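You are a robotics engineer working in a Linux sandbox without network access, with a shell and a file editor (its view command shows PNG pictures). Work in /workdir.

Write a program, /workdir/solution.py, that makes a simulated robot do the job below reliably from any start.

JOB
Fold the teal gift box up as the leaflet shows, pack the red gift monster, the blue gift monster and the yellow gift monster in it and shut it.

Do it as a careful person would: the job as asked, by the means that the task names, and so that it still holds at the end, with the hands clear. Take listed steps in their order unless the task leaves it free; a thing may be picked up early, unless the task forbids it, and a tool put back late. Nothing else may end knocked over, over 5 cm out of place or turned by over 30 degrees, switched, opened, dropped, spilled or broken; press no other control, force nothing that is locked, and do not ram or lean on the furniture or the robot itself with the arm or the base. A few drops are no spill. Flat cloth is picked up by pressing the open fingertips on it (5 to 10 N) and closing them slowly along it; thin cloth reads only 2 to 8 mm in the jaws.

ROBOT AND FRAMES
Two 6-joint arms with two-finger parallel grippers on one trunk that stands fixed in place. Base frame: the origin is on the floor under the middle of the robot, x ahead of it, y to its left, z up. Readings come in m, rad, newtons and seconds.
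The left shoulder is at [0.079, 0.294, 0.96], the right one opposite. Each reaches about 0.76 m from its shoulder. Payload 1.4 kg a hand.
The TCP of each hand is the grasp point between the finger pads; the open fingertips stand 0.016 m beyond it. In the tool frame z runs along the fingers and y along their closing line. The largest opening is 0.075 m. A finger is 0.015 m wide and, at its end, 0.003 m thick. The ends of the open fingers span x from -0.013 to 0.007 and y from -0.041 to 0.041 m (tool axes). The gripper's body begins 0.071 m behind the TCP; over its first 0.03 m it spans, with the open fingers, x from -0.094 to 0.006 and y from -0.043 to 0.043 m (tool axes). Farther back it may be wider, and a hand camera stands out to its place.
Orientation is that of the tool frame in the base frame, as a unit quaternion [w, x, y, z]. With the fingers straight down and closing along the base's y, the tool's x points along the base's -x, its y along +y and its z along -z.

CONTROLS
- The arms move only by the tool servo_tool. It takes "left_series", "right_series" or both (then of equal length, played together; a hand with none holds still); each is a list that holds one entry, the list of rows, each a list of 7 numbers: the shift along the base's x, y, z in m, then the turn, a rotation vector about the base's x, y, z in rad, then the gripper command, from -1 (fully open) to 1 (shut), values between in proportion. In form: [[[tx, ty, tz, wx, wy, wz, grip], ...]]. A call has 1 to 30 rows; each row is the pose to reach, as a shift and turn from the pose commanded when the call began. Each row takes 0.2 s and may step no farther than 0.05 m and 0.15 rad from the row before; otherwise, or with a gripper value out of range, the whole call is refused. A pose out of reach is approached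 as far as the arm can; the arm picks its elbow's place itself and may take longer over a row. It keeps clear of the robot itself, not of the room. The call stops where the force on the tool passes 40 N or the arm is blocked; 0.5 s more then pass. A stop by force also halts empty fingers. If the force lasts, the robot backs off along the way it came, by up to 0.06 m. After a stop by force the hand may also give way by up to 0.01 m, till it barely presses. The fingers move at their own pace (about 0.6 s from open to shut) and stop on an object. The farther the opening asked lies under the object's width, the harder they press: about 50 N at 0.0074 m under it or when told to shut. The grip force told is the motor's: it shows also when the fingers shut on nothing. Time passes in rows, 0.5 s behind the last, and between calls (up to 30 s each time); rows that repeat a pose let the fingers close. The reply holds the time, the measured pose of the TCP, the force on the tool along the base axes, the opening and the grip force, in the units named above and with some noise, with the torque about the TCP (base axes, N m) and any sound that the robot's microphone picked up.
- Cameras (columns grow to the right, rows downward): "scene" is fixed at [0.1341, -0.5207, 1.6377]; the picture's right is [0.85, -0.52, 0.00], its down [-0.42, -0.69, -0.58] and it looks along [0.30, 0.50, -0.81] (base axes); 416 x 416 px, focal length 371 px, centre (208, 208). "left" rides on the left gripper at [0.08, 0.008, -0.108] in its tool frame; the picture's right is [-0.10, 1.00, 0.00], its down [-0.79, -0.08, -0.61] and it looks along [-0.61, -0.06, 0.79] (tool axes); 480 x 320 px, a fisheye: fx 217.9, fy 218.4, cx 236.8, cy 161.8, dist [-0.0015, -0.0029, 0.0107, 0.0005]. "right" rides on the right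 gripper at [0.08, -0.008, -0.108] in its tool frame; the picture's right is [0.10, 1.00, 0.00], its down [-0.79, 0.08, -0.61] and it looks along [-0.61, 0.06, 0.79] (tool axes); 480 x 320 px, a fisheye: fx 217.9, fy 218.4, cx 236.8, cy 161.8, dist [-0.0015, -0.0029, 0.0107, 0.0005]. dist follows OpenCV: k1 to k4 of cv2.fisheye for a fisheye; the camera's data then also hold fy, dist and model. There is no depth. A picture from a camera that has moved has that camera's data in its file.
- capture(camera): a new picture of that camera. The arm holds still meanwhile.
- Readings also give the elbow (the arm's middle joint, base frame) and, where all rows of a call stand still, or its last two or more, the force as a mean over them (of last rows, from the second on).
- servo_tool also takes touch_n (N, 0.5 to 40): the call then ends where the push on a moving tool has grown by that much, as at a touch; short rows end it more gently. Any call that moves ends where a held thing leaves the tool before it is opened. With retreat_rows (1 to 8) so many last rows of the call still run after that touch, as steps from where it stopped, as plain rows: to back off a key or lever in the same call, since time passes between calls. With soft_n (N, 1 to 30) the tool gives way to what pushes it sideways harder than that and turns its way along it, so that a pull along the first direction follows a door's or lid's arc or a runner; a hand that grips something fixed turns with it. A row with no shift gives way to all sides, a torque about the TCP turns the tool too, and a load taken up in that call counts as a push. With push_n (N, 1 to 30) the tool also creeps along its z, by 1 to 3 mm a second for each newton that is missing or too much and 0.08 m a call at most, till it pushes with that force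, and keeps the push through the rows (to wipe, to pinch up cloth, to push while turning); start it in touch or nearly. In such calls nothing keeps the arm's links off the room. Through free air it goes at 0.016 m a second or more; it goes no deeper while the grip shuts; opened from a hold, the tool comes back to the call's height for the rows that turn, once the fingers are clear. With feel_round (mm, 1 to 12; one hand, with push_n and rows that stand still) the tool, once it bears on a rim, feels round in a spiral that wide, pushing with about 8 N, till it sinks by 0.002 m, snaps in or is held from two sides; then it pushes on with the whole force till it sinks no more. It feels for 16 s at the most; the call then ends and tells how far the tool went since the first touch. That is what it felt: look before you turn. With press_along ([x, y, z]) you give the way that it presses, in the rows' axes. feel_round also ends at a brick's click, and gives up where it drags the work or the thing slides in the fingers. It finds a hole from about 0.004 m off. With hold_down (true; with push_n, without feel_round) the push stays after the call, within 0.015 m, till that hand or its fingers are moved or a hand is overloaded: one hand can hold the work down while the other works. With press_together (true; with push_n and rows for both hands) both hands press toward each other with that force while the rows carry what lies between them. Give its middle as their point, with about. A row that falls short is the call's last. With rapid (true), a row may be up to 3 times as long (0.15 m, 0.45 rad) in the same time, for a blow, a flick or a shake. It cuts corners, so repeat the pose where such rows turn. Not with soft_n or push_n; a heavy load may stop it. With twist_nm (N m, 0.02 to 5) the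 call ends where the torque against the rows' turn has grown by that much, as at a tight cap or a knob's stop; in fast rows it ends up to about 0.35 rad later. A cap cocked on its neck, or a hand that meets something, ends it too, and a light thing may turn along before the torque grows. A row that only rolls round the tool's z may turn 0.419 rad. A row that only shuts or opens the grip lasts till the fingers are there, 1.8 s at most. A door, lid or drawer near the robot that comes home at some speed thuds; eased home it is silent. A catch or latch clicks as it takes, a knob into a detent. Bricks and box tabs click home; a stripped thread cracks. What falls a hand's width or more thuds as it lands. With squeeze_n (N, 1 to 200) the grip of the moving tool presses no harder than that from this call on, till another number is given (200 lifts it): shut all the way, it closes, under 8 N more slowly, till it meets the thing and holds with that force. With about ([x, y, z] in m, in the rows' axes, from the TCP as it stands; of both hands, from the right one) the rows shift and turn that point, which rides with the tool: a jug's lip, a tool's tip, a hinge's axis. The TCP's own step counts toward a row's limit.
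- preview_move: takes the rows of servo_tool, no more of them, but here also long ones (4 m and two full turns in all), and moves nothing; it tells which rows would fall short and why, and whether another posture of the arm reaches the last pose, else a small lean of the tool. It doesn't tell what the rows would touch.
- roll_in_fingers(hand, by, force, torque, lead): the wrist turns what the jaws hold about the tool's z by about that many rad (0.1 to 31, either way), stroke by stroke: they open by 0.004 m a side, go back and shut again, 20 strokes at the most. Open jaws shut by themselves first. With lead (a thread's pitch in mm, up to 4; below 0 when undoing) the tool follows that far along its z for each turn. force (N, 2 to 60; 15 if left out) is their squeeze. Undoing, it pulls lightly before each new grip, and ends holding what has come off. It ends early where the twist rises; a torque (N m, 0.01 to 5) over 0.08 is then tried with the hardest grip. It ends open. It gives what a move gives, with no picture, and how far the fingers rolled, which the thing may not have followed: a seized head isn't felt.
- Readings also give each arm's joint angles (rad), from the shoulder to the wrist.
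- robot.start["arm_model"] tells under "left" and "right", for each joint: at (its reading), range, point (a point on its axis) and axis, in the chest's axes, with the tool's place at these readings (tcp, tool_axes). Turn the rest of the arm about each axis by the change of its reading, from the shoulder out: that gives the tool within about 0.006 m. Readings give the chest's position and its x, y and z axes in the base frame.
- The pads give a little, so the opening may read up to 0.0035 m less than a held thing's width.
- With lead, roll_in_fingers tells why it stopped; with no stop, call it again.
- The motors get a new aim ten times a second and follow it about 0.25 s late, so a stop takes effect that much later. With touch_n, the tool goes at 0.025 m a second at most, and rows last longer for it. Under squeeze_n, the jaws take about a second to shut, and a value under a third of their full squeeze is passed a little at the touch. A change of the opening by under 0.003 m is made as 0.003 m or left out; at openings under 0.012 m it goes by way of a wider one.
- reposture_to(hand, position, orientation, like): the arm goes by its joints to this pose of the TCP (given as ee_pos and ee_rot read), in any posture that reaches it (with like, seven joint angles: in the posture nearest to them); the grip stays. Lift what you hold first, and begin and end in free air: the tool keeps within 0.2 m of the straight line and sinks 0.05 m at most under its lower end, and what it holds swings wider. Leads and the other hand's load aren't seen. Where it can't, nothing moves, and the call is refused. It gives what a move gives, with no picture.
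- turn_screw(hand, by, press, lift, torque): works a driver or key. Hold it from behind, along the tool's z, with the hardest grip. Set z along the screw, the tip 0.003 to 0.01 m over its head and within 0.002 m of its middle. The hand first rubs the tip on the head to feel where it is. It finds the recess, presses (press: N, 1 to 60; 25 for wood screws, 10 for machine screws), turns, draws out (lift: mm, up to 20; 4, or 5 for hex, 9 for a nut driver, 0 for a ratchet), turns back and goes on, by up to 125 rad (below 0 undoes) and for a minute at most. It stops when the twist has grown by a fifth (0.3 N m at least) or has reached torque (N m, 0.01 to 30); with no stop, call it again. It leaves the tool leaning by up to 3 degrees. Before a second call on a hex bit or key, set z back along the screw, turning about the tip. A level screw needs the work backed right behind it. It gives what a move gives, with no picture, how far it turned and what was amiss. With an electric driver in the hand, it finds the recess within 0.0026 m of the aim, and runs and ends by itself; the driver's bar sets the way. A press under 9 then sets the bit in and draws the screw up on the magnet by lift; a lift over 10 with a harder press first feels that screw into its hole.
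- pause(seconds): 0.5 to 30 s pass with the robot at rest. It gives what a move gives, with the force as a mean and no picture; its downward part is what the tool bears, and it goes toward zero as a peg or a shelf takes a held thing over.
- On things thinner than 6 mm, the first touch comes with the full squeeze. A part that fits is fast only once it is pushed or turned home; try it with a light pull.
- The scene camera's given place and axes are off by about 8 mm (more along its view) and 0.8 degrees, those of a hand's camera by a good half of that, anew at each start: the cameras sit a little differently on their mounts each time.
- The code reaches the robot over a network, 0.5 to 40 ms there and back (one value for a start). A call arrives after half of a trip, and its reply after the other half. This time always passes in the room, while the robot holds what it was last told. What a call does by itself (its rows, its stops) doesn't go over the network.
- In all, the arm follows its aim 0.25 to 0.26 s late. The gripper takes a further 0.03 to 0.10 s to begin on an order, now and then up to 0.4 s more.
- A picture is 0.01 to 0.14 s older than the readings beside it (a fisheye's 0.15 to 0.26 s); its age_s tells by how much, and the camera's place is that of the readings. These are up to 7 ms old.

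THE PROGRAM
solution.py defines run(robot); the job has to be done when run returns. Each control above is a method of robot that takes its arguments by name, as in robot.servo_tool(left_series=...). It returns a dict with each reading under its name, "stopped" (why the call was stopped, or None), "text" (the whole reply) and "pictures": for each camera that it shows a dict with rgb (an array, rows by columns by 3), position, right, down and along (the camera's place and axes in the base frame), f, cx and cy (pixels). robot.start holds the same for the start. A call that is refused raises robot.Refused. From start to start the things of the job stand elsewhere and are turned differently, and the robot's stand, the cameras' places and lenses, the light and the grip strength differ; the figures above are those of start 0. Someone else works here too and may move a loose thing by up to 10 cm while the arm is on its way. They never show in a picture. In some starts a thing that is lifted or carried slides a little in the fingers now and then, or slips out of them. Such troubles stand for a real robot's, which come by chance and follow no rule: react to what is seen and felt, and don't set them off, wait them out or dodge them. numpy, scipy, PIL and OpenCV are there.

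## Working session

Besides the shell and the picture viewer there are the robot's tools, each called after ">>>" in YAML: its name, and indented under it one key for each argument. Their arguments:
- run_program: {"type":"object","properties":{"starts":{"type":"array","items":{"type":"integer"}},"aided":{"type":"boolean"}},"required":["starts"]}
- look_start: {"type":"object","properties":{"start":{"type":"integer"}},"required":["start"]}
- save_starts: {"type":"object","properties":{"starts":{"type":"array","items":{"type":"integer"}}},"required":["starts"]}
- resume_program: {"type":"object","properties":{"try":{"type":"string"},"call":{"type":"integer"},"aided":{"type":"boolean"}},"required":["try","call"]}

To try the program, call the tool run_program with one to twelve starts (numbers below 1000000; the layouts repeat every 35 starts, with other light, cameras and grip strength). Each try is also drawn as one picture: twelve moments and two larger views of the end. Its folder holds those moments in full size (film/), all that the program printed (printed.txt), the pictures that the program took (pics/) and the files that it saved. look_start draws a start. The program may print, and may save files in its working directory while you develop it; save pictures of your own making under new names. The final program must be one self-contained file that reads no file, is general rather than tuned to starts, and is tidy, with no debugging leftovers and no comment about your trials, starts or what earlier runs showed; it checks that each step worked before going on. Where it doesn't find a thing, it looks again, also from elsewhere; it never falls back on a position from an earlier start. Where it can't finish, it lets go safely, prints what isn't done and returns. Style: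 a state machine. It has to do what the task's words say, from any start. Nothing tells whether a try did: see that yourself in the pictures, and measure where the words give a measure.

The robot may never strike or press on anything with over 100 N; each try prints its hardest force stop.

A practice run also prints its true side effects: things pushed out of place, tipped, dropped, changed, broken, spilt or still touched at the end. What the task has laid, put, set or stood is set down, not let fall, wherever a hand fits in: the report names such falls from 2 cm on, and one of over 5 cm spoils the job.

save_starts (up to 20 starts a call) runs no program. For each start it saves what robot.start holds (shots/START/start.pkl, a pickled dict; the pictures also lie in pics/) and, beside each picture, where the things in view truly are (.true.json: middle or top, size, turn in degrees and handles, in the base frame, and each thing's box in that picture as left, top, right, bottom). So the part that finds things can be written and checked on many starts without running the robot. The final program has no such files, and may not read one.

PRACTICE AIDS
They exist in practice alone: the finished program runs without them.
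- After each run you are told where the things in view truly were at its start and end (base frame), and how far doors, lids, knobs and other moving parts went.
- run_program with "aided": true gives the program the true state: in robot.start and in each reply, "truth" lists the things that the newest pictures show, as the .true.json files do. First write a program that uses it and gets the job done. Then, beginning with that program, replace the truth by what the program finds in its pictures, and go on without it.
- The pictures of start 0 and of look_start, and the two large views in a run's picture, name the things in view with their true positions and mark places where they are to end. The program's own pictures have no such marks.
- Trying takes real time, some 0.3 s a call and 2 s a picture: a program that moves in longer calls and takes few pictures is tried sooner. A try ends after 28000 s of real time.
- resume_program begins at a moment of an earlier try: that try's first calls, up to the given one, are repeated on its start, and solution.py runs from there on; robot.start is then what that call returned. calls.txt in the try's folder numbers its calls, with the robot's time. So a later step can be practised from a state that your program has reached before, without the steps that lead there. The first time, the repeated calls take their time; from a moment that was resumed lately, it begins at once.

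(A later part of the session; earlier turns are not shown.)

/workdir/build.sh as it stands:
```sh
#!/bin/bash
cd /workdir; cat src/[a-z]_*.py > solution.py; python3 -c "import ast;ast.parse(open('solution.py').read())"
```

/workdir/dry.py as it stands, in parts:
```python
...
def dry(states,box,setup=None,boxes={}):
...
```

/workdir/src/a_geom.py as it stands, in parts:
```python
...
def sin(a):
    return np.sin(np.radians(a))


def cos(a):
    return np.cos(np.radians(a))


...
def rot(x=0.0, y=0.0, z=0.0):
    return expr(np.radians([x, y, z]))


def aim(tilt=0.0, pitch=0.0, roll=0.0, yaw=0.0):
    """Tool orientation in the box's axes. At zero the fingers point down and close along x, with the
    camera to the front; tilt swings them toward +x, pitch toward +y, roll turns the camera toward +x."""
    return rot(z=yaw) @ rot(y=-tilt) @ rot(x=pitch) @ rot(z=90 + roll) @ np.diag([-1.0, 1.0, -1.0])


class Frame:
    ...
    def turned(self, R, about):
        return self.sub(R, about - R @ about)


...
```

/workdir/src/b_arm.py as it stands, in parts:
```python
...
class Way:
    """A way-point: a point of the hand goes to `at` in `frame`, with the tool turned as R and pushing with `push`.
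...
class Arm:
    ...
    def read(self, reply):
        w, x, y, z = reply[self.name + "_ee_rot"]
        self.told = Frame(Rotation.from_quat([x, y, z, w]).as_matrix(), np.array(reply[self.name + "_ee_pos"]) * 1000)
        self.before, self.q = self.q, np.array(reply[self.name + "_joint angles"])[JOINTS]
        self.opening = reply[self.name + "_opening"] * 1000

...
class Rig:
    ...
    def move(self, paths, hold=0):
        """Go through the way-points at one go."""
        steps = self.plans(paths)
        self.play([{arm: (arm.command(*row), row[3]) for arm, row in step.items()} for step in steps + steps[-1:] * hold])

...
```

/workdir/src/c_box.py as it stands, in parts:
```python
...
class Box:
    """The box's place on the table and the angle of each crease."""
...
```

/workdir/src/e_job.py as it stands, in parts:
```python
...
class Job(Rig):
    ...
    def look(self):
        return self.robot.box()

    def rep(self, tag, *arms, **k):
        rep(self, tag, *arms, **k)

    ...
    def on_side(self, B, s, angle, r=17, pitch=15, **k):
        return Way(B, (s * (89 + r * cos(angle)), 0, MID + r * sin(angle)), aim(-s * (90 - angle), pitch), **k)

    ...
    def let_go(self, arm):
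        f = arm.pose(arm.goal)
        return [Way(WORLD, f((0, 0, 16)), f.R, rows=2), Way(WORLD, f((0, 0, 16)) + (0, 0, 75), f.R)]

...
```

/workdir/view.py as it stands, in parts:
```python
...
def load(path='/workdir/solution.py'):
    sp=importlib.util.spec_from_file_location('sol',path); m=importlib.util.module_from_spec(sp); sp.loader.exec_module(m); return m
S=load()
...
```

```bash
cd /workdir && cat src/c_box.py src/e_job.py src/z_dev.py; cat view.py dry.py lg.py tmp/t.py
```

```text
# ---------------------------------------------------------------- the box

# Box axes: origin under the base's middle, +x to the right, +y toward the lid.
# Each panel is given on the flat blank: parent, a point of its crease, the way from the crease outward, outline.
CARD = 3.0
MID = CARD / 2


def both_halves(half):
    return half + [(-x, y) for x, y in reversed(half)]


def blank_panels():
    panels = {
        "base": (None, None, None, both_halves([(89, -74), (89, 74)])),
        "front wall": ("base", (0, -74), (0, -1), both_halves([(90, -123.5), (90, -74)])),
        "wall top": ("front wall", (0, -123.5), (0, -1), both_halves([(86, -130), (86, -123.5)])),
        "inner wall": ("wall top", (0, -130), (0, -1),
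                       both_halves([(33, -176), (33, -179), (66, -179), (66, -176), (83, -176), (85.5, -130)])),
        "back wall": ("base", (0, 74), (0, 1), both_halves([(88.5, 74), (88.5, 123)])),
        "lid": ("back wall", (0, 123), (0, 1), both_halves([(84.5, 123), (84.5, 261)])),
        "lid flap": ("lid", (0, 261), (0, 1), both_halves([(79, 261), (68, 301)]))}
    right = {
        "side": ("base", (89, 0), (1, 0), [(89, -71), (138, -71), (138, 71), (89, 71)]),
        "front ear": ("side", (114, -71), (0, -1), [(92, -71), (92, -129), (126, -129), (136, -109), (136.5, -71)]),
        "back ear": ("side", (114, 71), (0, 1), [(92.5, 71), (136.5, 71), (136, 107), (126, 127), (92.5, 127)]),
        "lid wing": ("lid", (84.5, 190), (1, 0),
                     [(84.5, 129), (93, 132), (104, 142), (115, 156), (125.5, 175), (125.5, 238), (84.5, 254)])}
    for s, hand in (-1, "left "), (1, "right "):
        for name, (parent, pivot, out, outline) in right.items():
            panels[hand + name] = (hand + parent if parent == "side" else parent, (s * pivot[0], pivot[1]),
                                   (s * out[0], out[1]), [(s * x, y) for x, y in outline[::s]])
    return panels


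PANELS = blank_panels()
CREASES = [name for name in PANELS if name != "base"]


class Box:
    """The box's place on the table and the angle of each crease."""

    def __init__(self, x, y, yaw, angles=None):
        self.place = np.array([x, y, yaw], float)
        self.angles = {name: 0.0 for name in CREASES} | (angles or {})

    @property
    def frame(self):
        return on_table(*self.place)

    def bent(self, angles):
        return Box(*self.place, self.angles | angles)

    def panel(self, name, angle=None):
        """The frame that takes points of the flat blank to where this panel has them."""
        if name == "base":
            return self.frame
        parent, pivot, out, _ = PANELS[name]
        angle = self.angles[name] if angle is None else angle
        return self.panel(parent).turned(rot(out[1] * angle, -out[0] * angle), np.array([*pivot, MID]))


# ---------------------------------------------------------------- the job
STOP = ()
K_SIDE = 12.0    # N mm per degree


def rest(most):
    return max(0.0, 0.6 * (most - 10))


def side_name(s):
    return "left side" if s < 0 else "right side"


class Job(Rig):
    FIRST = "drag"

    def step(self, state):
        return getattr(self, state)()

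    def look(self):
        return self.robot.box()

    def rep(self, tag, *arms, **k):
        rep(self, tag, *arms, **k)

    def drag(self):
        L, R = self.arms
        L.offset = np.array([-11.4, 10.9, -1.6, 4.2, 2.1, -11.]) * 1e-3
        R.offset = np.array([-21.9, 13.9, -5.9, 12.2, -31.7, 14.2]) * 1e-3
        L.reach = R.reach = np.array([0, 0, -4.0])
        self.move({R: Way(WORLD, (330, -250, 900), aim(-20, 0, yaw=-90)), L: Way(WORLD, (330, 200, 900), aim(yaw=-90))}, hold=3)
        self.robot.capture(camera="left")
        goal = np.array([410, 170, -85.0])
        for _ in range(2):
            box = self.look()
            B, p = box.frame, np.array([-40, 0, 3.0])
            if norm((goal - box.place) * (1, 1, 4)) < 15:
                break
            way = (goal - box.place)[:2] / norm((goal - box.place)[:2])
            self.move({L: [Way(B, p + (0, 0, 25), aim(), OPEN), Way(B, p, aim(), step=6), Way(B, p, aim(), push=(0, 0, -10), rows=2)]})
            self.rep("down", L)
            ways = []
            for k in np.linspace(0.1, 1, 10):
                F = on_table(*(box.place + (goal - box.place) * k))
                ways.append(Way(F, p, aim(), push=F.R.T @ np.r_[5 * way, -10], step=20))
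            self.move({L: ways})
            self.rep("dragged", L)
            self.move({L: [Way(F, p, aim(), rows=2), Way(F, p + (0, 0, 40), aim())]})
            self.rep("up", L)
        return "scoop"

    def scoop(self):
        L, R = self.arms
        B, holder = self.look().frame, aim(-30, 12)
        self.move({L: Way(B, (-152, 0, 25), aim(5), OPEN, 1), R: Way(B, (120, 0, 25), holder, 0)})
        self.move({R: [Way(B, (120, 0, 3), holder, step=6), Way(B, (120, 0, 3), holder, push=(0, 0, -18), rows=3)],
                   L: [Way(B, (-150, 0, 0), aim(5), None, 1, (0, 0, -1), step=6), Way(B, (-150, 0, 0), aim(5), None, 1, (0, 0, -1), rows=2),
                       Way(B, (-138, 0, 0), aim(5), None, 1, (7, 0, -2), rows=4)]})
        self.rep("push", L, R)
        c = B.local(L.pose()((0, OPEN / 2, 16))) + (0, 0, 16)
        self.move({L: [Way(B, c, aim(5), None, 1, (7, 0, 0), rows=7), Way(B, c, aim(5, 35), None, 1, (7, 0, 0), turn=4),
                       Way(B, c, aim(32, 35), None, 1, (4.3, 0, 0), turn=5), Way(B, c, aim(49, 35), None, 1, (3, 0, 0), turn=5),
                       Way(B, c + (10, 0, -3), aim(57, 29), None, 1, (1, 0, 0), turn=5), Way(B, c + (22, 0, -5), aim(64, 15), None, 1, turn=5)]})
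        self.rep("in", L)
        self.move({L: Way(L.pose(L.goal), (0, 0, 16), EYE, 0, rows=4)}, hold=2)
        self.rep("grip", L)
        self.move({R: [Way(B, (120, 0, 10), holder, rows=3), Way(B, (190, 0, 100), aim(-45, 15), 45)]})
        self.B = B
        return "raise_sides"

    def on_side(self, B, s, angle, r=17, pitch=15, **k):
        return Way(B, (s * (89 + r * cos(angle)), 0, MID + r * sin(angle)), aim(-s * (90 - angle), pitch), **k)

    def raise_sides(self):
        L, R = self.arms
        B = self.B
        self.move({L: [Way(B, (-106, 0, 50), aim(64, 15), step=15), Way(B, (-106, 0, 105), aim(80, 15), step=15)],
                   R: Way(B, (160, 0, 58), aim(-64, 25), 50, -1)})
        self.move({R: Way(B, (108, 0, 33), aim(-64, 25), 50, -1, step=15)})
        self.rep("under", L, R, F=B)
        up = B.sub(at=(0, 0, 45))
        self.move({L: self.on_side(up, -1, 18, step=10), R: self.on_side(up, 1, 26, 22, 25, finger=-1, step=5)})
        self.rep("level", L, R, F=B)
        self.move({L: self.on_side(up, -1, 26, rows=4), R: self.on_side(up, 1, 26, 22, 25, gap=0, finger=-1, rows=4)}, hold=2)
        self.rep("grip", L, R, F=B)
        self.move({a: [self.on_side(B.sub(at=(0, 0, 45 * min(1, 1.6 * (1 - k)))), a.side, 26 + 70 * k, 20 + 3 * a.side, 20 + 5 * a.side)
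                       for k in np.linspace(0.1, 1, 10)] for a in self.arms})
        self.rep("both", L, R, F=B)
        self.move({a: [self.on_side(B, a.side, x, 20 + 3 * a.side, 20 + 5 * a.side) for x in np.linspace(89, 55, 5)]
                   + [self.on_side(B, a.side, 52, 20 + 3 * a.side, 20 + 5 * a.side, gap=30, rows=2), self.on_side(B, a.side, 52, 75, 20)] for a in self.arms})
        self.rep("free", L, R, F=B)
        return "left_side"

    def hold(self, arm, B, at, R, force=12):
        at = np.array([*at, CARD])
        return [Way(B, at + (0, 0, 65), R, 0, stay=1), Way(B, at + (0, 0, 22), R, step=25), Way(B, at, R, step=6), Way(B, at, R, push=(0, 0, -force), rows=3)]

    def let_go(self, arm):
        f = arm.pose(arm.goal)
        return [Way(WORLD, f((0, 0, 16)), f.R, rows=2), Way(WORLD, f((0, 0, 16)) + (0, 0, 75), f.R)]

    def press_side(self, arm, other, top):
        box = self.look()
        B, s, name, r = box.frame, arm.side, side_name(arm.side), 37
        start = box.angles[name]

        def at(angle, r=r, off=0, force=0):
            push = force * np.array([-s * sin(angle), 0, cos(angle)]) - (0, 0, force / 4)
            return Way(B, B.local(box.panel(name, angle)((s * (89 + r), 0, -off))), aim(-s * 48, 15), 30, -s, push)
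        self.move({other: self.hold(other, B, (-s * 25, 0), aim(s * 35, 15)), arm: [at(start, 70, 10), at(start, r, 8)]})
        self.rep("ready", arm, other)
        self.move({arm: [at(a, force=min(5 + (a - 60) / 40, 0.15 * (a - start))) for a in np.linspace(start, 135, 10)]})
        self.rep("135", arm)
        self.move({arm: at(top, force=7 + (top - 135))})
        self.rep("top", arm)
        self.move({arm: [at(a, force=max(0, a - 85) / 10) for a in np.linspace(130, 75, 6)] + [at(70, 80, 10)], other: []})
        self.move({other: self.let_go(other)})
        self.rep("off", arm)

    def left_side(self):
        self.press_side(self.left, self.right, 141)
        return "right_side"

    def right_side(self):
        self.press_side(self.right, self.left, 145)
        return "left_ears"

    def fold_ear(self, arm, s, end, tilt, pitch):
        """end: -1 front ear, 1 back ear."""
        box = self.look()
        B, side = box.frame, side_name(s)
        ear, start = side[:-4] + ("front ear" if end < 0 else "back ear"), box.angles[side]
        flank = -26 if end < 0 else 7

        def at(angle, lean, gap, off=0, high=0, force=0, **k):
            F = box.bent({side: lean}).panel(ear, angle)
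            t = np.interp(angle, (25, 65, 140, 175), (38, 35, 35, 38) if end < 0 else (43, 40, 40, 40))
            gap = min(gap, t * sin(max(90, angle)) + np.interp(angle, (115, 150, 175), (26, 7, 0)))
            p = F((s * (89 + 46), end * (71 + t), -8 * max(0, cos(angle))))
            push = force * 44 / t * F.R[:, 2] @ B.R * (angle < 100, 1, 0)
            ways = [Way(B, B.local(p) + (s * off, 0, high), aim(-s * tilt, a), gap, s, push, (flank, 0, -4), **k)
                    for a in np.arange(np.interp(angle, (0, 60), pitch), -20, -2)]
            return next(way for way in ways if not meets_trunk(way.tool(), 3))
        self.move({arm: [at(0, start, 30, 18, 45, stay=2), at(0, start, 30, 18, step=20, stay=1)]})
        self.rep("beside", arm)
        self.move({arm: [at(0, start, 30, 3, rows=2), at(6, 83, 30, force=0.8), at(15, 87, 30, force=1.5), at(30, 87, 35, force=1.5), at(45, 86, 42, force=1.5),
                         at(60, 85, 56, force=1.5)]})
        self.rep("begun", arm)
        self.move({arm: [at(75, 82, 70, force=1.6), at(90, 79, 70, force=1.7), at(105, 76, 70, force=1.8), at(120, 75, 70, force=2), at(135, 75, 70, force=2.1)]})
        self.rep("swept", arm)
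        self.move({arm: [at(150, 75, 26, force=2.3), at(163, 75, 15, force=2.5), at(175, 75, 2, rows=2)]}, hold=2)
        self.rep("pinched", arm)
        self.move({arm: [at(150, 75, 30), at(130, 75, 44), at(110, 75, 54), at(90, 75, 58), at(75, 75, 58, stay=1), at(75, 75, 58, high=45)]})
        self.rep("off", arm)

    def left_ears(self):
        L, R = self.arms
        B = self.look().frame
        self.move({R: self.hold(R, B, (25, 0), aim(-35, 15)), L: Way(B, (-130, -90, 85), aim(15, 5))})
        self.fold_ear(L, -1, -1, 10, (0, 8))
        self.fold_ear(L, -1, 1, 15, (8, 8))
        self.move({R: self.let_go(R)})
        return "right_ears"

    def right_ears(self):
        L, R = self.arms
        B = self.look().frame
        self.move({R: Way(B, (140, -80, 100), aim(-22, 5)), L: self.hold(L, B, (-25, 0), aim(35, 15))})
        self.fold_ear(R, 1, -1, 12, (0, 8))
        self.fold_ear(R, 1, 1, 22, (33, 33))
        self.move({L: self.let_go(L), R: Way(B, (170, -60, 120), aim(-30, 25))})
        return None


# ---------------------------------------------------------------- development harness
import glob, os, pickle, sys, traceback
np.set_printoptions(precision=3, suppress=True, linewidth=220)
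AB = {n: ''.join(w[0] for w in n.split()).upper() if ' ' in n else n.upper() for n in CREASES}


class Tap:
    """Counts and logs calls, and keeps the truth."""
    def __init__(s, robot):
        s.robot = robot; s.Refused = robot.Refused; s.start = robot.start; s.n = 0; s.truth = {}; s.log = []; s.job = None; s.tag = ''
        s.last = robot.start; s.note(robot.start)
    def note(s, r):
        for t in r.get('truth') or []:
            n = t['name'].replace('teal gift box', '').strip()
            if n == 'gift monster': n += str(sum(k.startswith(n) and v['n'] == s.n for k, v in s.truth.items()))
            s.truth[n] = dict(t, n=s.n)
    def __getattr__(s, name):
        if name.startswith('__'): raise AttributeError(name)
        def call(**k):
            r = getattr(s.robot, name)(**k); s.n += 1; s.note(r)
            if 'left_ee_pos' in r: s.last = r
            odd = {x: r[x] for x in r if ' hand ' in x or 'sound' in x or 'heard' in x}
            if r['stopped'] or odd: print('   ODD', s.n, r['stopped'], odd)
            arms = {a.name: dict(goal=a.goal.copy(), sent=a.sent_q.copy(), offset=a.offset.copy(), reach=a.reach.copy(), push=a.push.copy(), sense=a.sense.copy()) for a in s.job.arms} if s.job else {}
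            s.log.append(dict(n=s.n, call=name, tag=s.tag, r={x: v for x, v in s.last.items() if x not in ('pictures', 'truth', 'arm_model')}, pics=r.get('pictures'), truth=dict(s.truth), arms=arms))
            return r
        return call
    def box(s):
        t = s.truth['']
        return Box(t['centre'][0] * 1000, t['centre'][1] * 1000, t['yaw'], {n: s.truth[n]['now'] for n in CREASES if n in s.truth})
    def state(s):
        if '' not in s.truth: return ''
        b = s.truth['']
        return f"box {np.round(np.array(b['centre'])*1000).astype(int)} {b['yaw']:.0f} t{b['tilt']}{'' if b['n']==s.n else '?'} " + ' '.join(f"{AB[n]}={s.truth[n]['now']:.0f}{'' if s.truth[n]['n']==s.n else '?'}" for n in CREASES if n in s.truth and abs(s.truth[n]['now']) > 1.6)


def rep(job, tag, *arms, F=None):
    t = job.robot; F = F or t.box().frame; out = []
    for a in arms:
        f = a.force(a.sent_q - a.q - a.sense * a.friction(a.q))
        r = lambda v: ' '.join(f'{x:.0f}' for x in v)
        out.append(f"{a.name[0].upper()} tip({r(F.local(a.pose()((0,0,16))))}) err({r(-a.error() @ F.R)}) F({r(f @ F.R)}) g{a.opening:.1f}")
    print(f'{t.n:3d} {tag}:', ' '.join(out), '|', t.state())


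def run(robot):
    sys.stdout = open('out.txt', 'w', buffering=1)
    tap = Tap(robot); st = int(os.getcwd().split('start')[-1].split('_')[0])
    if robot.start.get('time', 0) > 0:
        best = None
        for f in sorted(glob.glob(f'/workdir/runs/*start{st}*/ck_*.pkl')):
            d = abs(float(f.split('_')[-1][:-4]) - robot.start['time'])
            if best is None or d <= best[0] + 1e-6: best = d, f
        print('resume', best)
        job, state, tap.n, truth = load_obj(best[1]); tap.truth = truth | tap.truth; job.robot = tap
        for a in job.arms: a.before = getattr(a, 'before', a.q)
        print('drift', [np.abs(a.q - np.array(robot.start[a.name + '_joint angles'])[JOINTS]).max() for a in job.arms] if 'left_joint angles' in robot.start else None)
    else:
        job, state = Job(tap), Job.FIRST
    tap.job = job; job.st = st
    try:
        while state and state not in STOP:
            tap.tag = state; print(f'== {state} after call {tap.n} t={tap.last.get("time")}')
            state = job.step(state)
            job.robot = None; save_obj((job, state, tap.n, tap.truth), f'ck_{tap.n}_{tap.last["time"]:.2f}.pkl'); job.robot = tap
        print(f'== END {state} after call {tap.n} t={tap.last.get("time")}', tap.state())
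    except Exception:
        print(traceback.format_exc()[-200:] if isinstance(sys.exc_info()[1], Halt) else traceback.format_exc()[-700:]); print(tap.n, tap.state())
    finally:
        pickle.dump(tap.log, open('log.pkl', 'wb'))


class _P(pickle.Pickler):
    def persistent_id(s, o): return o.__name__ if isinstance(o, type) and globals().get(o.__name__) is o and o.__name__ != 'Rotation' else None
class _U(pickle.Unpickler):
    def persistent_load(s, n): return globals()[n]
def save_obj(o, f):
    with open(f, 'wb') as h: _P(h).dump(o)
def load_obj(f): return _U(open(f, 'rb')).load()
"""Kinematic dry run and drawing."""
import sys,pickle,importlib.util,os,numpy as np,cv2
from scipy.spatial import ConvexHull
def load(path='/workdir/solution.py'):
    sp=importlib.util.spec_from_file_location('sol',path); m=importlib.util.module_from_spec(sp); sp.loader.exec_module(m); return m
S=load()
def boxpts(x,y,z): return np.array([(a,b,c) for a in x for b in y for c in z],float)
def hand_parts(gap):
    P=[]
    for s in (1,-1):
        g=gap/2
        P.append(np.array([(x,s*(g+y),16) for x in (-6,7) for y in (0,2.5)]+[(x,s*(g+y),-20) for x in (-42,7) for y in (0,11)],float))
        P.append(np.array([(x,s*(g+y),-20) for x in (-42,7) for y in (0,11)]+[(7,s*(g+y),-62) for y in (0,22)]+[(-94,s*(g+y),-60) for y in (0,10)]+[(x,s*(g+y),-71) for x in (-94,7) for y in (0,14)],float))
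    P.append(boxpts((-94,6),(-45,45),(-71,-90))); P.append(boxpts((-75,-13),(-31,31),(-90,-190)))
    P.append(boxpts((70,96),(-18,18),(-102,-128))); P.append(boxpts((-10,75),(-6,6),(-117,-129)))
    return P
def solids(box,hands,links=()):
    out=[]
    if box is not None:
        for n,(par,piv,o,poly) in S.PANELS.items():
            F=box.panel(n); p=np.array(poly,float)
            out.append((F(np.r_[np.c_[p,0*p[:,0]],np.c_[p,0*p[:,0]+3]]),(40,170,170),n))
    for (F,gap),col in zip(hands,((200,90,90),(90,90,210))):
        for p in hand_parts(gap): out.append((F(p),col,'hand'))
    for pts in links:
        for a,b in zip(pts,pts[1:]):
            c=boxpts((-22,22),(-22,22),(-22,22)); out.append((np.r_[a+c,b+c],(210,210,210),'link'))
    return out
def draw(sol,F,az,el,centre=(0,30,60),scale=1.0,size=(420,330),text=''):
    """Orthographic z-buffer drawing in frame F, seen from azimuth az (0 = from the box front) and elevation el."""
    V=S.rot(z=az)@S.rot(x=-el); right,fwd,up=V.T
    W,H=size; im=np.full((H,W,3),250,np.uint8); zb=np.full((H,W),1e9); ids=np.zeros((H,W),int); k=0
    sol=[(F(boxpts((-400,400),(-400,400),(-10,-0.2))),(235,215,180),'t')]+sol
    for pts,col,_ in sol:
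        p=F.local(pts)-centre; q=np.c_[W/2+scale*p@right,H/2-scale*p@up,p@fwd*scale]
        h=ConvexHull(q)
        for tri,eq in zip(h.simplices,h.equations):
            if eq[2]>-1e-3: continue
            m=np.zeros((H,W),np.uint8); cv2.fillConvexPoly(m,np.round(q[tri,:2]*16).astype(np.int32),1,shift=4)
            yy,xx=np.nonzero(m); z=np.clip(-(eq[0]*xx+eq[1]*yy+eq[3])/eq[2],q[tri,2].min(),q[tri,2].max()); ok=z<zb[yy,xx]; yy,xx=yy[ok],xx[ok]
            zb[yy,xx]=z[ok]; im[yy,xx]=np.array(col)*(0.72+0.28*(eq[:3]@[-0.4,-0.6,-0.7])); ids[yy,xx]=k
        k+=1
    e=(ids!=np.roll(ids,1,0))|(ids!=np.roll(ids,1,1)); im[e]=im[e]*0.55
    cv2.putText(im,text,(3,13),0,0.42,(0,0,0),1); return im
def sheet(ims,n,path='/workdir/tmp/a.png'):
    while len(ims)%n: ims.append(ims[0]*0+255)
    cv2.imwrite(path,np.vstack([np.hstack(ims[i:i+n]) for i in range(0,len(ims),n)])[...,::-1])
def start(s): return pickle.load(open(f'/workdir/shots/{s%35}/start.pkl','rb'))
def logbox(l):
    t=l['truth']['']; return S.Box(t['centre'][0]*1000,t['centre'][1]*1000,t['yaw'],{n:l['truth'][n]['now'] for n in S.CREASES if n in l['truth']})
def show(run,calls,views=((0,15),(90,10),(0,89)),per=1,**kw):
    log=pickle.load(open(f'/workdir/runs/{run}/log.pkl','rb')); st=start(13); arms=[S.Arm(n,st) for n in ('left','right')]; ims=[]
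    for l in log:
        if l['n'] not in calls: continue
        for a in arms: a.read(l['r']); a.offset=l['arms'][a.name]['offset']; a.reach=l['arms'][a.name]['reach']
        b=logbox(l); sol=solids(b,[(a.pose(),a.opening) for a in arms])
        ims+=[draw(sol,b.frame,*v,text=f"{l['n']} {l['tag']}",**kw) for v in views]
    sheet(ims,len(views)*per)
"""Dry run: ideal arms, the truth frozen at a given box."""
import sys,os; sys.path.insert(0,'/workdir')
from view import *
class Fake:
    Refused=Exception
    def __init__(s,box=None): s.start=start(13); s.b=box; s.frames=[]; s.rows=0
    def box(s): return s.b
    def capture(s,**k): return {}
    def pause(s,**k): return {}
def dry(states,box,setup=None,boxes={}):
    f=Fake(box); job=S.Job(f); job.st=13
    def send(rows):
        for a,p in rows.items(): a.sent=p[-1][0]; a.q=a.goal.copy(); a.before=a.q; a.opening=max(a.gap,2); 
        f.rows+=max(map(len,rows.values()))+2.5
    def rep(tag,*a,**k): f.frames.append((tag,[(a.pose(),a.gap) for a in job.arms],getattr(job,'shown',None) or f.b,[a.chain.links(a.q)[1][[1,2,3,4,5]] for a in job.arms]))
    job.send=send
    for a in job.arms: a.observe=lambda l: None
    job.rep=rep
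    if setup: setup(job)
    for st in states:
        f.b=boxes.get(st,f.b)
        try: job.step(st)
        except S.Halt as e: print(st,'after',f.frames[-1][0] if f.frames else '',e); break
    print('time',f.rows*0.2); return f
def showf(f,tags=None,views=((0,15),(90,10),(0,89)),per=1,links=False,**kw):
    ims=[]
    for tag,h,b,lk in f.frames:
        if tags is None or tag in tags: ims+=[draw(solids(b,h,lk if links else ()),b.frame,*v,text=tag,**kw) for v in views]
    sheet(ims,len(views)*per)
import sys; sys.path.insert(0,'/workdir')
from view import *
np.set_printoptions(precision=0,suppress=True,linewidth=200)
def table(run,a0=0,a1=999,which='LR'):
    log=pickle.load(open(f'/workdir/runs/{run}/log.pkl','rb')); st=start(13); arms=[S.Arm(n,st) for n in ('left','right')]
    r=lambda v:' '.join(f'{x:4.0f}' for x in v)
    for l in log:
        if not a0<=l['n']<=a1: continue
        b=logbox(l); out=[]
        for a in arms:
            d=l['arms'][a.name]; a.read(l['r']); a.offset,a.reach,a.goal,a.sent_q,a.sense=d['offset'],d['reach'],d['goal'],d['sent'],d['sense']
            f=a.force(a.sent_q-a.q-a.sense*a.friction(a.q)); B=b.frame
            if a.name[0].upper() in which: out.append(f"{a.name[0].upper()}({r(B.local(a.pose()((0,0,16))))}) e({r(-a.error()@B.R)}) F({' '.join(f'{x:4.1f}' for x in f@B.R)}) g{a.opening:.0f}")
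        print(l['n'],*out,f"| {r(b.place)} t{l['truth']['']['tilt']}",' '.join(f'{S.AB[n]}={v:.0f}' for n,v in b.angles.items() if abs(v)>8))
if __name__=='__main__': table(sys.argv[1],*map(int,sys.argv[2:4]),*sys.argv[4:])
import sys; sys.path.insert(0,'/workdir')
from dry import *
for y in (215,154):
    b=S.Box(408,y,-82,{'left side':75,'right side':75})
    f=dry(['left_ears','right_ears'],b)
showf(f,['begun'],views=((0,10),(90,10)),per=1,scale=0.9,size=(400,260))
```

```bash
cd /workdir && ls tmp pics start0/pics runs | head -150; cat runs/031_start13/out.txt; ls runs/031_start13
```

```text
pics:

runs:
003_start26
004_start25
005_start11
005_start13
006_start13
007_start13
008_start13
009_start13
010_start13
011_start13
011_start48
012_start13
012_start48
013_start13
013_start48
014_start13
014_start48
015_start13
015_start48
016_start13
017_start13
017_start48
018_start13
019_start13
020_start13
021_start13
022_start13
023_start13
024_start13
025_start13
026_start13
027_start13
028_start13
029_start13
030_start13
031_start13

start0/pics:
000_left.json
000_left.png
000_right.json
000_right.png
000_scene.json
000_scene.png

tmp:
a.png
b.png
blank.npy
cal.py
finger.py
fit0.py
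fits.pkl
fric.py
hand.py
m0.png
m1.png
m2.png
mom.py
outline.py
self.py
t.py
resume (0.0, '/workdir/runs/021_start13/ck_30_66.40.pkl')
drift [np.float64(0.0), np.float64(0.0)]
== left_ears after call 30 t=66.4
 32 beside: L tip(-141 -138 20) err(-1 -3 -1) F(-0 0 1) g30.4 | box [409 155 741] -81 t0 LS=74 LFE=-7 LBE=-7 RS=75 RFE=-6 RBE=-6
 33 begun: L tip(-85 -119 25) err(4 -1 2) F(1 2 -4) g56.4 | box [409 155 741] -81 t0 LS=86 LFE=51 LBE=-7 RS=75 RFE=-6 RBE=-6
 34 swept: L tip(-82 -62 30) err(8 9 3) F(-2 1 -0) g39.6 | box [409 155 741] -82 t0 LS=84 LFE=127 LBE=-7 RS=75 RFE=-6 RBE=-6
 35 pinched: L tip(-95 -60 31) err(-3 -2 7) F(2 1 -7) g5.3 | box [409 155 741] -82 t0 LS=81 LFE=172 LBE=-7 RS=75 RFE=-6 RBE=-6
 36 off: L tip(-92 -101 74) err(-0 7 2) F(1 -1 -3) g58.1 | box [409 155 741] -82 t0 LS=75 LFE=94 LBE=-7 RS=75 RFE=-6 RBE=-6
 37 beside: L tip(-137 123 19) err(1 -1 -3) F(0 0 -1) g30.0 | box [409 155 741] -82 t0 LS=75 LFE=94 LBE=-7 RS=75 RFE=-6 RBE=-6
 38 begun: L tip(-82 99 21) err(1 -6 -3) F(1 -0 -1) g55.8 | box [409 155 741] -82 t0 LS=84 LFE=94 LBE=68 RS=75 RFE=-6 RBE=-6
 39 swept: L tip(-90 41 28) err(-2 -11 -2) F(0 -0 -1) g43.2 | box [409 155 741] -82 t0 LS=70 LFE=94 LBE=138 RS=75 RFE=-6 RBE=-6
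 40 pinched: L tip(-98 41 26) err(-6 0 -2) F(1 0 0) g7.3 | box [409 155 741] -82 t0 LS=77 LFE=94 LBE=172 RS=75 RFE=-6 RBE=-6
 41 off: L tip(-88 100 77) err(-1 5 2) F(-0 -1 1) g57.8 | box [409 155 741] -82 t0 LS=70 LFE=94 LBE=92 RS=75 RFE=-6 RBE=-6
== right_ears after call 42 t=92.2
 44 beside: R tip(139 -139 19) err(-0 -4 -1) F(0 1 2) g30.0 | box [410 155 741] -82 t0 LS=70 LFE=94 LBE=92 RS=75 RFE=-6 RBE=-6
 45 begun: R tip(81 -115 24) err(-6 2 3) F(-0 2 -3) g55.8 | box [410 155 741] -82 t0 LS=70 LFE=94 LBE=92 RS=89 RFE=50 RBE=-6
 46 swept: R tip(81 -61 33) err(-9 8 7) F(1 1 -1) g39.9 | box [410 155 741] -82 t0 LS=70 LFE=94 LBE=92 RS=83 RFE=125 RBE=-6
 47 pinched: R tip(95 -61 32) err(2 -4 8) F(-2 1 -4) g5.0 | box [410 155 741] -82 t0 LS=70 LFE=94 LBE=92 RS=79 RFE=172 RBE=-6
 48 off: R tip(87 -100 74) err(-4 6 4) F(0 -1 -1) g58.4 | box [410 154 741] -82 t0 LS=70 LFE=94 LBE=92 RS=75 RFE=93 RBE=-6
 49 beside: R tip(140 126 16) err(3 -4 -9) F(0 -0 1) g30.4 | box [410 154 741] -82 t0 LS=70 LFE=94 LBE=92 RS=75 RFE=93 RBE=-6
 50 begun: R tip(74 112 33) err(-8 -1 5) F(-0 -0 -2) g56.4 | box [410 154 741] -82 t0 LS=70 LFE=94 LBE=92 RS=83 RFE=93 RBE=58
 51 swept: R tip(90 48 25) err(2 -12 -8) F(-2 2 -3) g43.6 | box [410 154 741] -82 t0 LS=70 LFE=94 LBE=92 RS=75 RFE=93 RBE=25
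 52 pinched: R tip(98 44 29) err(5 -4 -5) F(-0 -0 1) g2.6 | box [410 154 741] -82 t0 LS=70 LFE=94 LBE=92 RS=69 RFE=93 RBE=25
 53 off: R tip(84 106 87) err(-2 4 9) F(1 -1 0) g58.1 | box [410 154 741] -82 t0 LS=70 LFE=94 LBE=92 RS=70 RFE=93 RBE=25
== END None after call 54 t=119.1 box [410 154 741] -82 t0 LS=70 LFE=94 LBE=92 RS=70 RFE=93 RBE=25
calls.txt
ck_42_92.20.pkl
ck_54_119.10.pkl
film
film.png
log.pkl
out.txt
printed.txt
solution.py
```

View /workdir/start0/pics/000_scene.png

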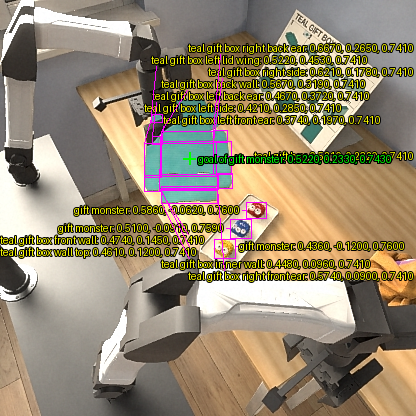

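```bash
cd /workdir && python3 - <<'E'
import pickle
log=pickle.load(open('runs/031_start13/log.pkl','rb'))
t=log[-1]['truth']
for k in ['','lid flap','inner wall','left lid wing','lid']:
    print(k,t.get(k))
print(list(t))
import json,glob
for s in range(35):
    T=json.load(open(f'shots/{s}/pics/000_scene.true.json'))
    T=T if isinstance(T,list) else T.get('things',T)
    if s==0: print([x['name'] for x in T])
    print(s,[(x['name'][:12],[round(v*1000) for v in x.get('centre',x.get('top',[0,0,0]))[:2]]) for x in T if 'leaf' in x['name'] or 'table' in x['name'] or 'pack' in x['name']],end='; ')
E
```

```text
 {'name': 'teal gift box', 'centre': [0.41, 0.154, 0.741], 'size': [0.178, 0.148, 0.003], 'yaw': -82.0, 'tilt': 0, 'foot_top_z': [0.74, 0.743], 'n': 54}
lid flap None
inner wall {'name': 'teal gift box inner wall', 'centre': [0.258, 0.131, 0.742], 'handles': [[0.242, 0.129, 0.742]], 'moves': 'turns', 'axis': [-0.15, 0.99, 0.0], 'pivot': [0.282, 0.135, 0.742], 'now': -0.0, 'shut_open': [90.0, 0.0], 'n': 54}
left lid wing {'name': 'teal gift box left lid wing', 'centre': [0.588, 0.285, 0.742], 'handles': [[0.597, 0.301, 0.742]], 'moves': 'turns', 'axis': [0.99, 0.15, 0.0], 'pivot': [0.588, 0.267, 0.742], 'now': 0.1, 'shut_open': [90.0, 0.0], 'n': 42}
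lid {'name': 'teal gift box lid', 'centre': [0.6, 0.182, 0.742], 'moves': 'turns', 'axis': [0.15, -0.99, 0.0], 'pivot': [0.532, 0.172, 0.742], 'now': -0.0, 'shut_open': [90.0, 0.0], 'n': 54}
['', 'gift monster0', 'inside', 'gift monster1', 'gift monster2', 'inner wall', 'wall top', 'left front ear', 'front wall', 'right front ear', 'left side', 'right side', 'gift tray', 'left back ear', 'back wall', 'right back ear', 'left lid wing', 'lid', 'right lid wing']
['teal gift box', 'gift monster', 'teal gift box inside', 'gift monster', 'gift monster', 'teal gift box left front ear', 'teal gift box left side', 'teal gift box front wall', 'teal gift box wall top', 'teal gift box inner wall', 'teal gift box left back ear', 'teal gift box back wall', 'teal gift box right front ear', 'teal gift box right side', 'teal gift box left lid wing', 'teal gift box right back ear']
0 []; 1 []; 2 []; 3 []; 4 []; 5 []; 6 []; 7 []; 8 []; 9 []; 10 []; 11 []; 12 []; 13 []; 14 []; 15 []; 16 []; 17 []; 18 []; 19 []; 20 []; 21 []; 22 []; 23 []; 24 []; 25 []; 26 []; 27 []; 28 []; 29 []; 30 []; 31 []; 32 []; 33 []; 34 []; 
```

```bash
cd /workdir && python3 - <<'E'
s=open('src/e_job.py').read()
s=s.replace("(38, 35, 35, 38) if end < 0 else (43, 40, 40, 40)","(38, 35, 35, 38) if end < 0 else (40, 35, 35, 38)")
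s=s.replace('''        self.move({L: self.let_go(L), R: Way(B, (170, -60, 120), aim(-30, 25))})
        return None
''','''        self.move({L: self.let_go(L), R: Way(B, (170, -60, 120), aim(-30, 25))})
        return "tip_forward"

    def rock(self, end, angle, pitch):
        """Tip the box over its front (end -1) or back (1) crease, so that this wall stays up a little."""
        L = self.left
        box = self.look()
        B, lean = box.frame, box.angles["left side"]

        def at(a, r=13, **k):
            F = B.turned(rot(x=-end * a), np.array([0, 74 * end, 0]))
            way = self.on_side(F, -1, lean, r, pitch, **k)
            way.push = np.array([0, 0, -min(5.0, a / 3)])
            return way
        self.move({L: [at(0, 75, gap=36, stay=1), at(0, step=15), at(0, gap=0, stay=2)]})
        self.rep("grip", L)
        self.move({L: [at(a, turn=5) for a in np.linspace(0, angle, 11)[1:]]})
        self.rep("tipped", L, F=B)
        self.move({L: [at(a) for a in np.linspace(angle, 0, 8)[1:]] + [at(0, gap=36, stay=2), at(0, 80)]})
        self.rep("back", L, F=B)

    def tip_forward(self):
        self.rock(-1, 55, -15)
        return None
''')
open('src/e_job.py','w').write(s)
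E
sh build.sh; cat > tmp/t.py <<'E'
import sys; sys.path.insert(0,'/workdir')
from dry import *
for x,y in ((390,140),(390,220),(430,220),(410,154)):
    b=S.Box(x,y,-82,{'left side':70,'right side':70,'left front ear':93,'right front ear':93,'left back ear':93,'right back ear':93})
    f=dry(['tip_forward'],b)
E
python3 tmp/t.py
```

```text
tip_forward after grip the left hand would meet the trunk at [324. 230. 820.]
time 3.7
tip_forward after grip the left hand would meet the trunk at [324. 310. 820.]
time 4.1000000000000005
time 12.100000000000001
time 11.9
```

>>> resume_program:
  try: "031_start13"
  call: 42
  aided: true

```text
start 13: the program ran to its end; ended at 131 s after 15 calls; force stops 0; side effects: none; picture: runs/032_start13/film.png
truly, at the start (base frame, m): teal gift box middle [0.441, 0.059, 0.741], turned -70.0 degrees; gift monster middle [0.573, -0.158, 0.76], turned -166.0 degrees; teal gift box inside top [0.442, 0.059, 0.743], turned -70.0 degrees; gift monster middle [0.593, -0.237, 0.759], turned -166.0 degrees; gift monster middle [0.613, -0.314, 0.76], turned -166.0 degrees; teal gift box inner wall middle [0.296, 0.005, 0.741], turned to -0.0 degrees (shut 90.0, open 0.0); teal gift box wall top middle [0.322, 0.015, 0.741], turned to -0.0 degrees (shut 90.0, open 0.0); teal gift box left front ear middle [0.308, 0.131, 0.741], turned to -0.0 degrees (shut 90.0, open 0.0); teal gift box front wall middle [0.348, 0.025, 0.741], turned to -0.0 degrees (shut 90.0, open 0.0); teal gift box right front ear middle [0.386, -0.082, 0.741], turned to -0.0 degrees (shut 90.0, open 0.0); teal gift box left side middle [0.401, 0.165, 0.741], turned to 0.0 degrees (shut 90.0, open 0.0); teal gift box right side middle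 [0.48, -0.048, 0.741], turned to 0.0 degrees (shut 90.0, open 0.0); gift tray middle [0.593, -0.236, 0.745], turned -166.0 degrees; teal gift box left back ear middle [0.494, 0.199, 0.741], turned to 0.0 degrees (shut 90.0, open 0.0); teal gift box back wall middle [0.533, 0.093, 0.741], turned to -0.0 degrees (shut 90.0, open 0.0); teal gift box right back ear middle [0.572, -0.014, 0.741], turned to 0.0 degrees (shut 90.0, open 0.0)
truly, at the end (base frame, m): teal gift box middle [0.409, 0.145, 0.741], turned -84.0 degrees; gift monster middle [0.573, -0.158, 0.76], turned -166.0 degrees; teal gift box inside top [0.411, 0.145, 0.743], turned -84.0 degrees; gift monster middle [0.593, -0.237, 0.759], turned -166.0 degrees; gift monster middle [0.613, -0.314, 0.76], turned -166.0 degrees; teal gift box left side middle [0.399, 0.241, 0.765], turned to 71.6 degrees (shut 90.0, open 0.0); teal gift box left back ear middle [0.474, 0.223, 0.773], turned to 84.5 degrees (shut 90.0, open 0.0); teal gift box left front ear middle [0.333, 0.206, 0.774], turned to 92.5 degrees (shut 90.0, open 0.0); teal gift box right front ear middle [0.347, 0.069, 0.774], turned to 92.3 degrees (shut 90.0, open 0.0); teal gift box right side middle [0.419, 0.049, 0.765], turned to 71.9 degrees (shut 90.0, open 0.0); teal gift box back wall middle [0.507, 0.155, 0.742], turned to 0.0 degrees (shut 90.0, open 0.0); teal gift box front wall middle [0.312, 0.134, 0.75], turned to 21.3 degrees (shut 90.0, open 0.0); teal gift box wall top middle [0.286, 0.132, 0.761], turned to -0.0 degrees (shut 90.0, open 0.0); teal gift box right back ear middle [0.486, 0.082, 0.773], turned to 91.4 degrees (shut 90.0, open 0.0); teal gift box inner wall middle [0.261, 0.129, 0.771], turned to -0.0 degrees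 (shut 90.0, open 0.0); teal gift box left lid wing middle [0.592, 0.268, 0.742], turned to 0.1 degrees (shut 90.0, open 0.0)
truly, parts that move: teal gift box inner wall turns from 90 (shut) to 0 (open) degrees: -0 at the start, -0 to -0 on the way, -0 at the end; teal gift box wall top turns from 90 (shut) to 0 (open) degrees: -0 at the start, -0 to -0 on the way, -0 at the end; teal gift box left front ear turns from 90 (shut) to 0 (open) degrees: -0 at the start, -7 to 172 on the way, 92.5 at the end; teal gift box front wall turns from 90 (shut) to 0 (open) degrees: -0 at the start, -0 to 49.5 on the way, 21.3 at the end; teal gift box right front ear turns from 90 (shut) to 0 (open) degrees: -0 at the start, -6 to 172 on the way, 92.3 at the end; teal gift box left side turns from 90 (shut) to 0 (open) degrees: 0 at the start, 0 to 86.2 on the way, 71.6 at the end; teal gift box right side turns from 90 (shut) to 0 (open) degrees: 0 at the start, 0 to 88 on the way, 71.9 at the end; teal gift box left back ear turns from 90 (shut) to 0 (open) degrees: 0 at the start, -7 to 172.1 on the way, 84.5 at the end
```

```bash
cd /workdir && cat runs/$(ls runs | tail -1)/out.txt
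```

```text
resume (0.0, '/workdir/runs/031_start13/ck_42_92.20.pkl')
drift [np.float64(0.0), np.float64(0.0)]
== right_ears after call 42 t=92.2
 44 beside: R tip(138 -139 19) err(-1 -4 -2) F(0 1 2) g30.0 | box [410 154 741] -82 t0 LS=70 LFE=94 LBE=92 RS=75 RFE=-6 RBE=-6
 45 begun: R tip(80 -114 25) err(-7 3 4) F(-0 2 -4) g55.8 | box [410 154 741] -82 t0 LS=70 LFE=94 LBE=92 RS=88 RFE=51 RBE=-6
 46 swept: R tip(80 -61 32) err(-10 9 6) F(2 1 -0) g39.9 | box [410 154 741] -82 t0 LS=70 LFE=94 LBE=92 RS=81 RFE=124 RBE=-6
 47 pinched: R tip(95 -60 32) err(2 -3 8) F(-1 1 -2) g5.0 | box [410 154 741] -82 t0 LS=70 LFE=94 LBE=92 RS=79 RFE=172 RBE=-6
 48 off: R tip(88 -100 74) err(-4 6 4) F(-0 -0 -2) g57.4 | box [410 154 741] -82 t0 LS=70 LFE=94 LBE=92 RS=75 RFE=94 RBE=-6
 49 beside: R tip(139 123 16) err(2 -5 -10) F(1 -1 2) g30.4 | box [410 154 741] -82 t0 LS=70 LFE=94 LBE=92 RS=75 RFE=94 RBE=-6
 50 begun: R tip(77 108 32) err(-9 -2 4) F(-0 -1 -1) g56.4 | box [410 154 741] -82 t0 LS=70 LFE=94 LBE=92 RS=84 RFE=94 RBE=61
 51 swept: R tip(87 62 37) err(-3 -2 4) F(-1 1 -4) g39.6 | box [410 154 741] -82 t0 LS=70 LFE=94 LBE=92 RS=80 RFE=94 RBE=133
 52 pinched: R tip(99 59 39) err(6 9 4) F(-1 -2 1) g5.6 | box [410 154 741] -82 t0 LS=70 LFE=94 LBE=92 RS=70 RFE=94 RBE=172
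 53 off: R tip(89 104 85) err(-2 3 8) F(1 -1 1) g57.8 | box [410 154 741] -82 t0 LS=70 LFE=94 LBE=92 RS=72 RFE=94 RBE=92
== tip_forward after call 54 t=118.5
 55 grip: L tip(-98 -4 12) err(2 -4 -2) F(-1 -0 -1) g2.0 | box [411 147 742] -82 t0 LS=69 LFE=94 LBE=87 RS=72 RFE=93 RBE=92
 56 tipped: L tip(-96 -49 65) err(-2 -6 -3) F(3 6 -13) g2.0 | box [373 147 798] -81 t49 FW=50 LS=69 LFE=92 LBE=87 RS=72 RFE=92 RBE=92
 57 back: L tip(-111 7 79) err(5 6 2) F(-1 -0 1) g36.0 | box [409 145 741] -84 t0 FW=21 LS=72 LFE=92 LBE=84 RS=72 RFE=92 RBE=91
== END None after call 57 t=130.9 box [409 145 741] -84 t0 FW=21 LS=72 LFE=92 LBE=84 RS=72 RFE=92 RBE=91
```

```bash
cd /workdir && cat > tmp/chain.py <<'E'
import numpy as np
from scipy.optimize import brentq
s=lambda a:np.sin(np.radians(a)); c=lambda a:np.cos(np.radians(a))
K=0.031*np.array([180,172,171.]); 
def pts(th,r):
    a=np.cumsum(th); P=[np.array([-74,1.5])]
    for l,x in zip((49.5,6.5,r),a): P.append(P[-1]+l*np.array([-c(x),s(x)]))
    return np.array(P)
def solve(F,r,rest,dirf,th):
    for _ in range(3000):
        P=pts(th,r); e=dirf(th.sum()); f=F*np.array([c(e),s(e)])
        M=np.array([(P[3]-p)[1]*f[0]-(P[3]-p)[0]*f[1] for p in P[:3]])/K
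        n=np.maximum(rest+M,(M-9.9)/0.406); n[0]=min(n[0],90); n[1]=min(n[1],90)
        th=th+0.05*(n-th)
    return th,P[3],f,M
for name,rest,r,dirf,Fs in (('A',np.array([21.,0,0]),46,lambda t:min(25,90-t+10),(0.5,1,1.25,1.5,1.75,2,2.25,2.5,3,3.5)),('B',np.array([44.,12,10]),38,lambda t:90-t+np.interp(t,(60,120,200),(-10,10,30)),(0.5,1,1.5,2,2.5,3,3.5,4,4.5,5,5.5,6,7))):
    th=rest.copy(); print(name)
    for F in Fs:
        th,p,f,M=solve(F,r,rest,dirf,th); print(F,th.round(),p.round(),f.round(1),(th-M).round())
E
python3 tmp/chain.py
```

```text
A
0.5 [29.  4.  4.] [-160.   56.] [0.5 0.2] [21. -0. -0.]
1 [38. 10.  9.] [-143.   75.] [0.9 0.4] [21. -0. -0.]
1.25 [43. 12. 11.] [-132.   83.] [1.1 0.5] [21. -0.  0.]
1.5 [48. 15. 13.] [-122.   88.] [1.4 0.6] [21. -0. -0.]
1.75 [52. 17. 15.] [-112.   92.] [1.7 0.5] [21.  0. -0.]
2 [59. 23. 18.] [-93.  96.] [2. 0.] [25.  4.  1.]
2.25 [63. 29. 23.] [-76.  94.] [ 2.2 -0.6] [28.  7.  4.]
2.5 [65. 35. 28.] [-65.  89.] [ 2.2 -1.2] [29. 11.  7.]
3 [60. 46. 39.] [-59.  77.] [ 2.1 -2.1] [26. 18. 13.]
3.5 [49. 57. 49.] [-63.  64.] [ 2.  -2.9] [21. 24. 19.]
B
0.5 [52. 16. 14.] [-113.   84.] [0.5 0. ] [44. 12. 10.]
1 [59. 20. 17.] [-96.  88.] [ 1.  -0.1] [44. 12. 10.]
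1.5 [66. 24. 21.] [-80.  89.] [ 1.5 -0.4] [44. 12. 10.]
2 [73. 28. 24.] [-65.  86.] [ 1.8 -0.8] [44. 12. 10.]
2.5 [79. 32. 27.] [-53.  81.] [ 2.1 -1.4] [44. 12. 10.]
3 [84. 36. 30.] [-42.  75.] [ 2.2 -2.1] [44. 12. 10.]
3.5 [88. 43. 33.] [-35.  66.] [ 2.1 -2.8] [44. 16. 10.]
4 [88. 51. 40.] [-33.  56.] [ 1.8 -3.6] [44. 20. 14.]
4.5 [85. 59. 46.] [-36.  48.] [ 1.4 -4.3] [44. 25. 18.]
5 [80. 66. 52.] [-41.  42.] [ 1.  -4.9] [44. 29. 21.]
5.5 [71. 74. 60.] [-50.  37.] [ 0.6 -5.5] [44. 34. 26.]
6 [60. 81. 67.] [-61.  30.] [ 0.2 -6. ] [44. 38. 30.]
7 [41. 90. 83.] [-75.  18.] [-0.4 -7. ] [44. 42. 39.]
```

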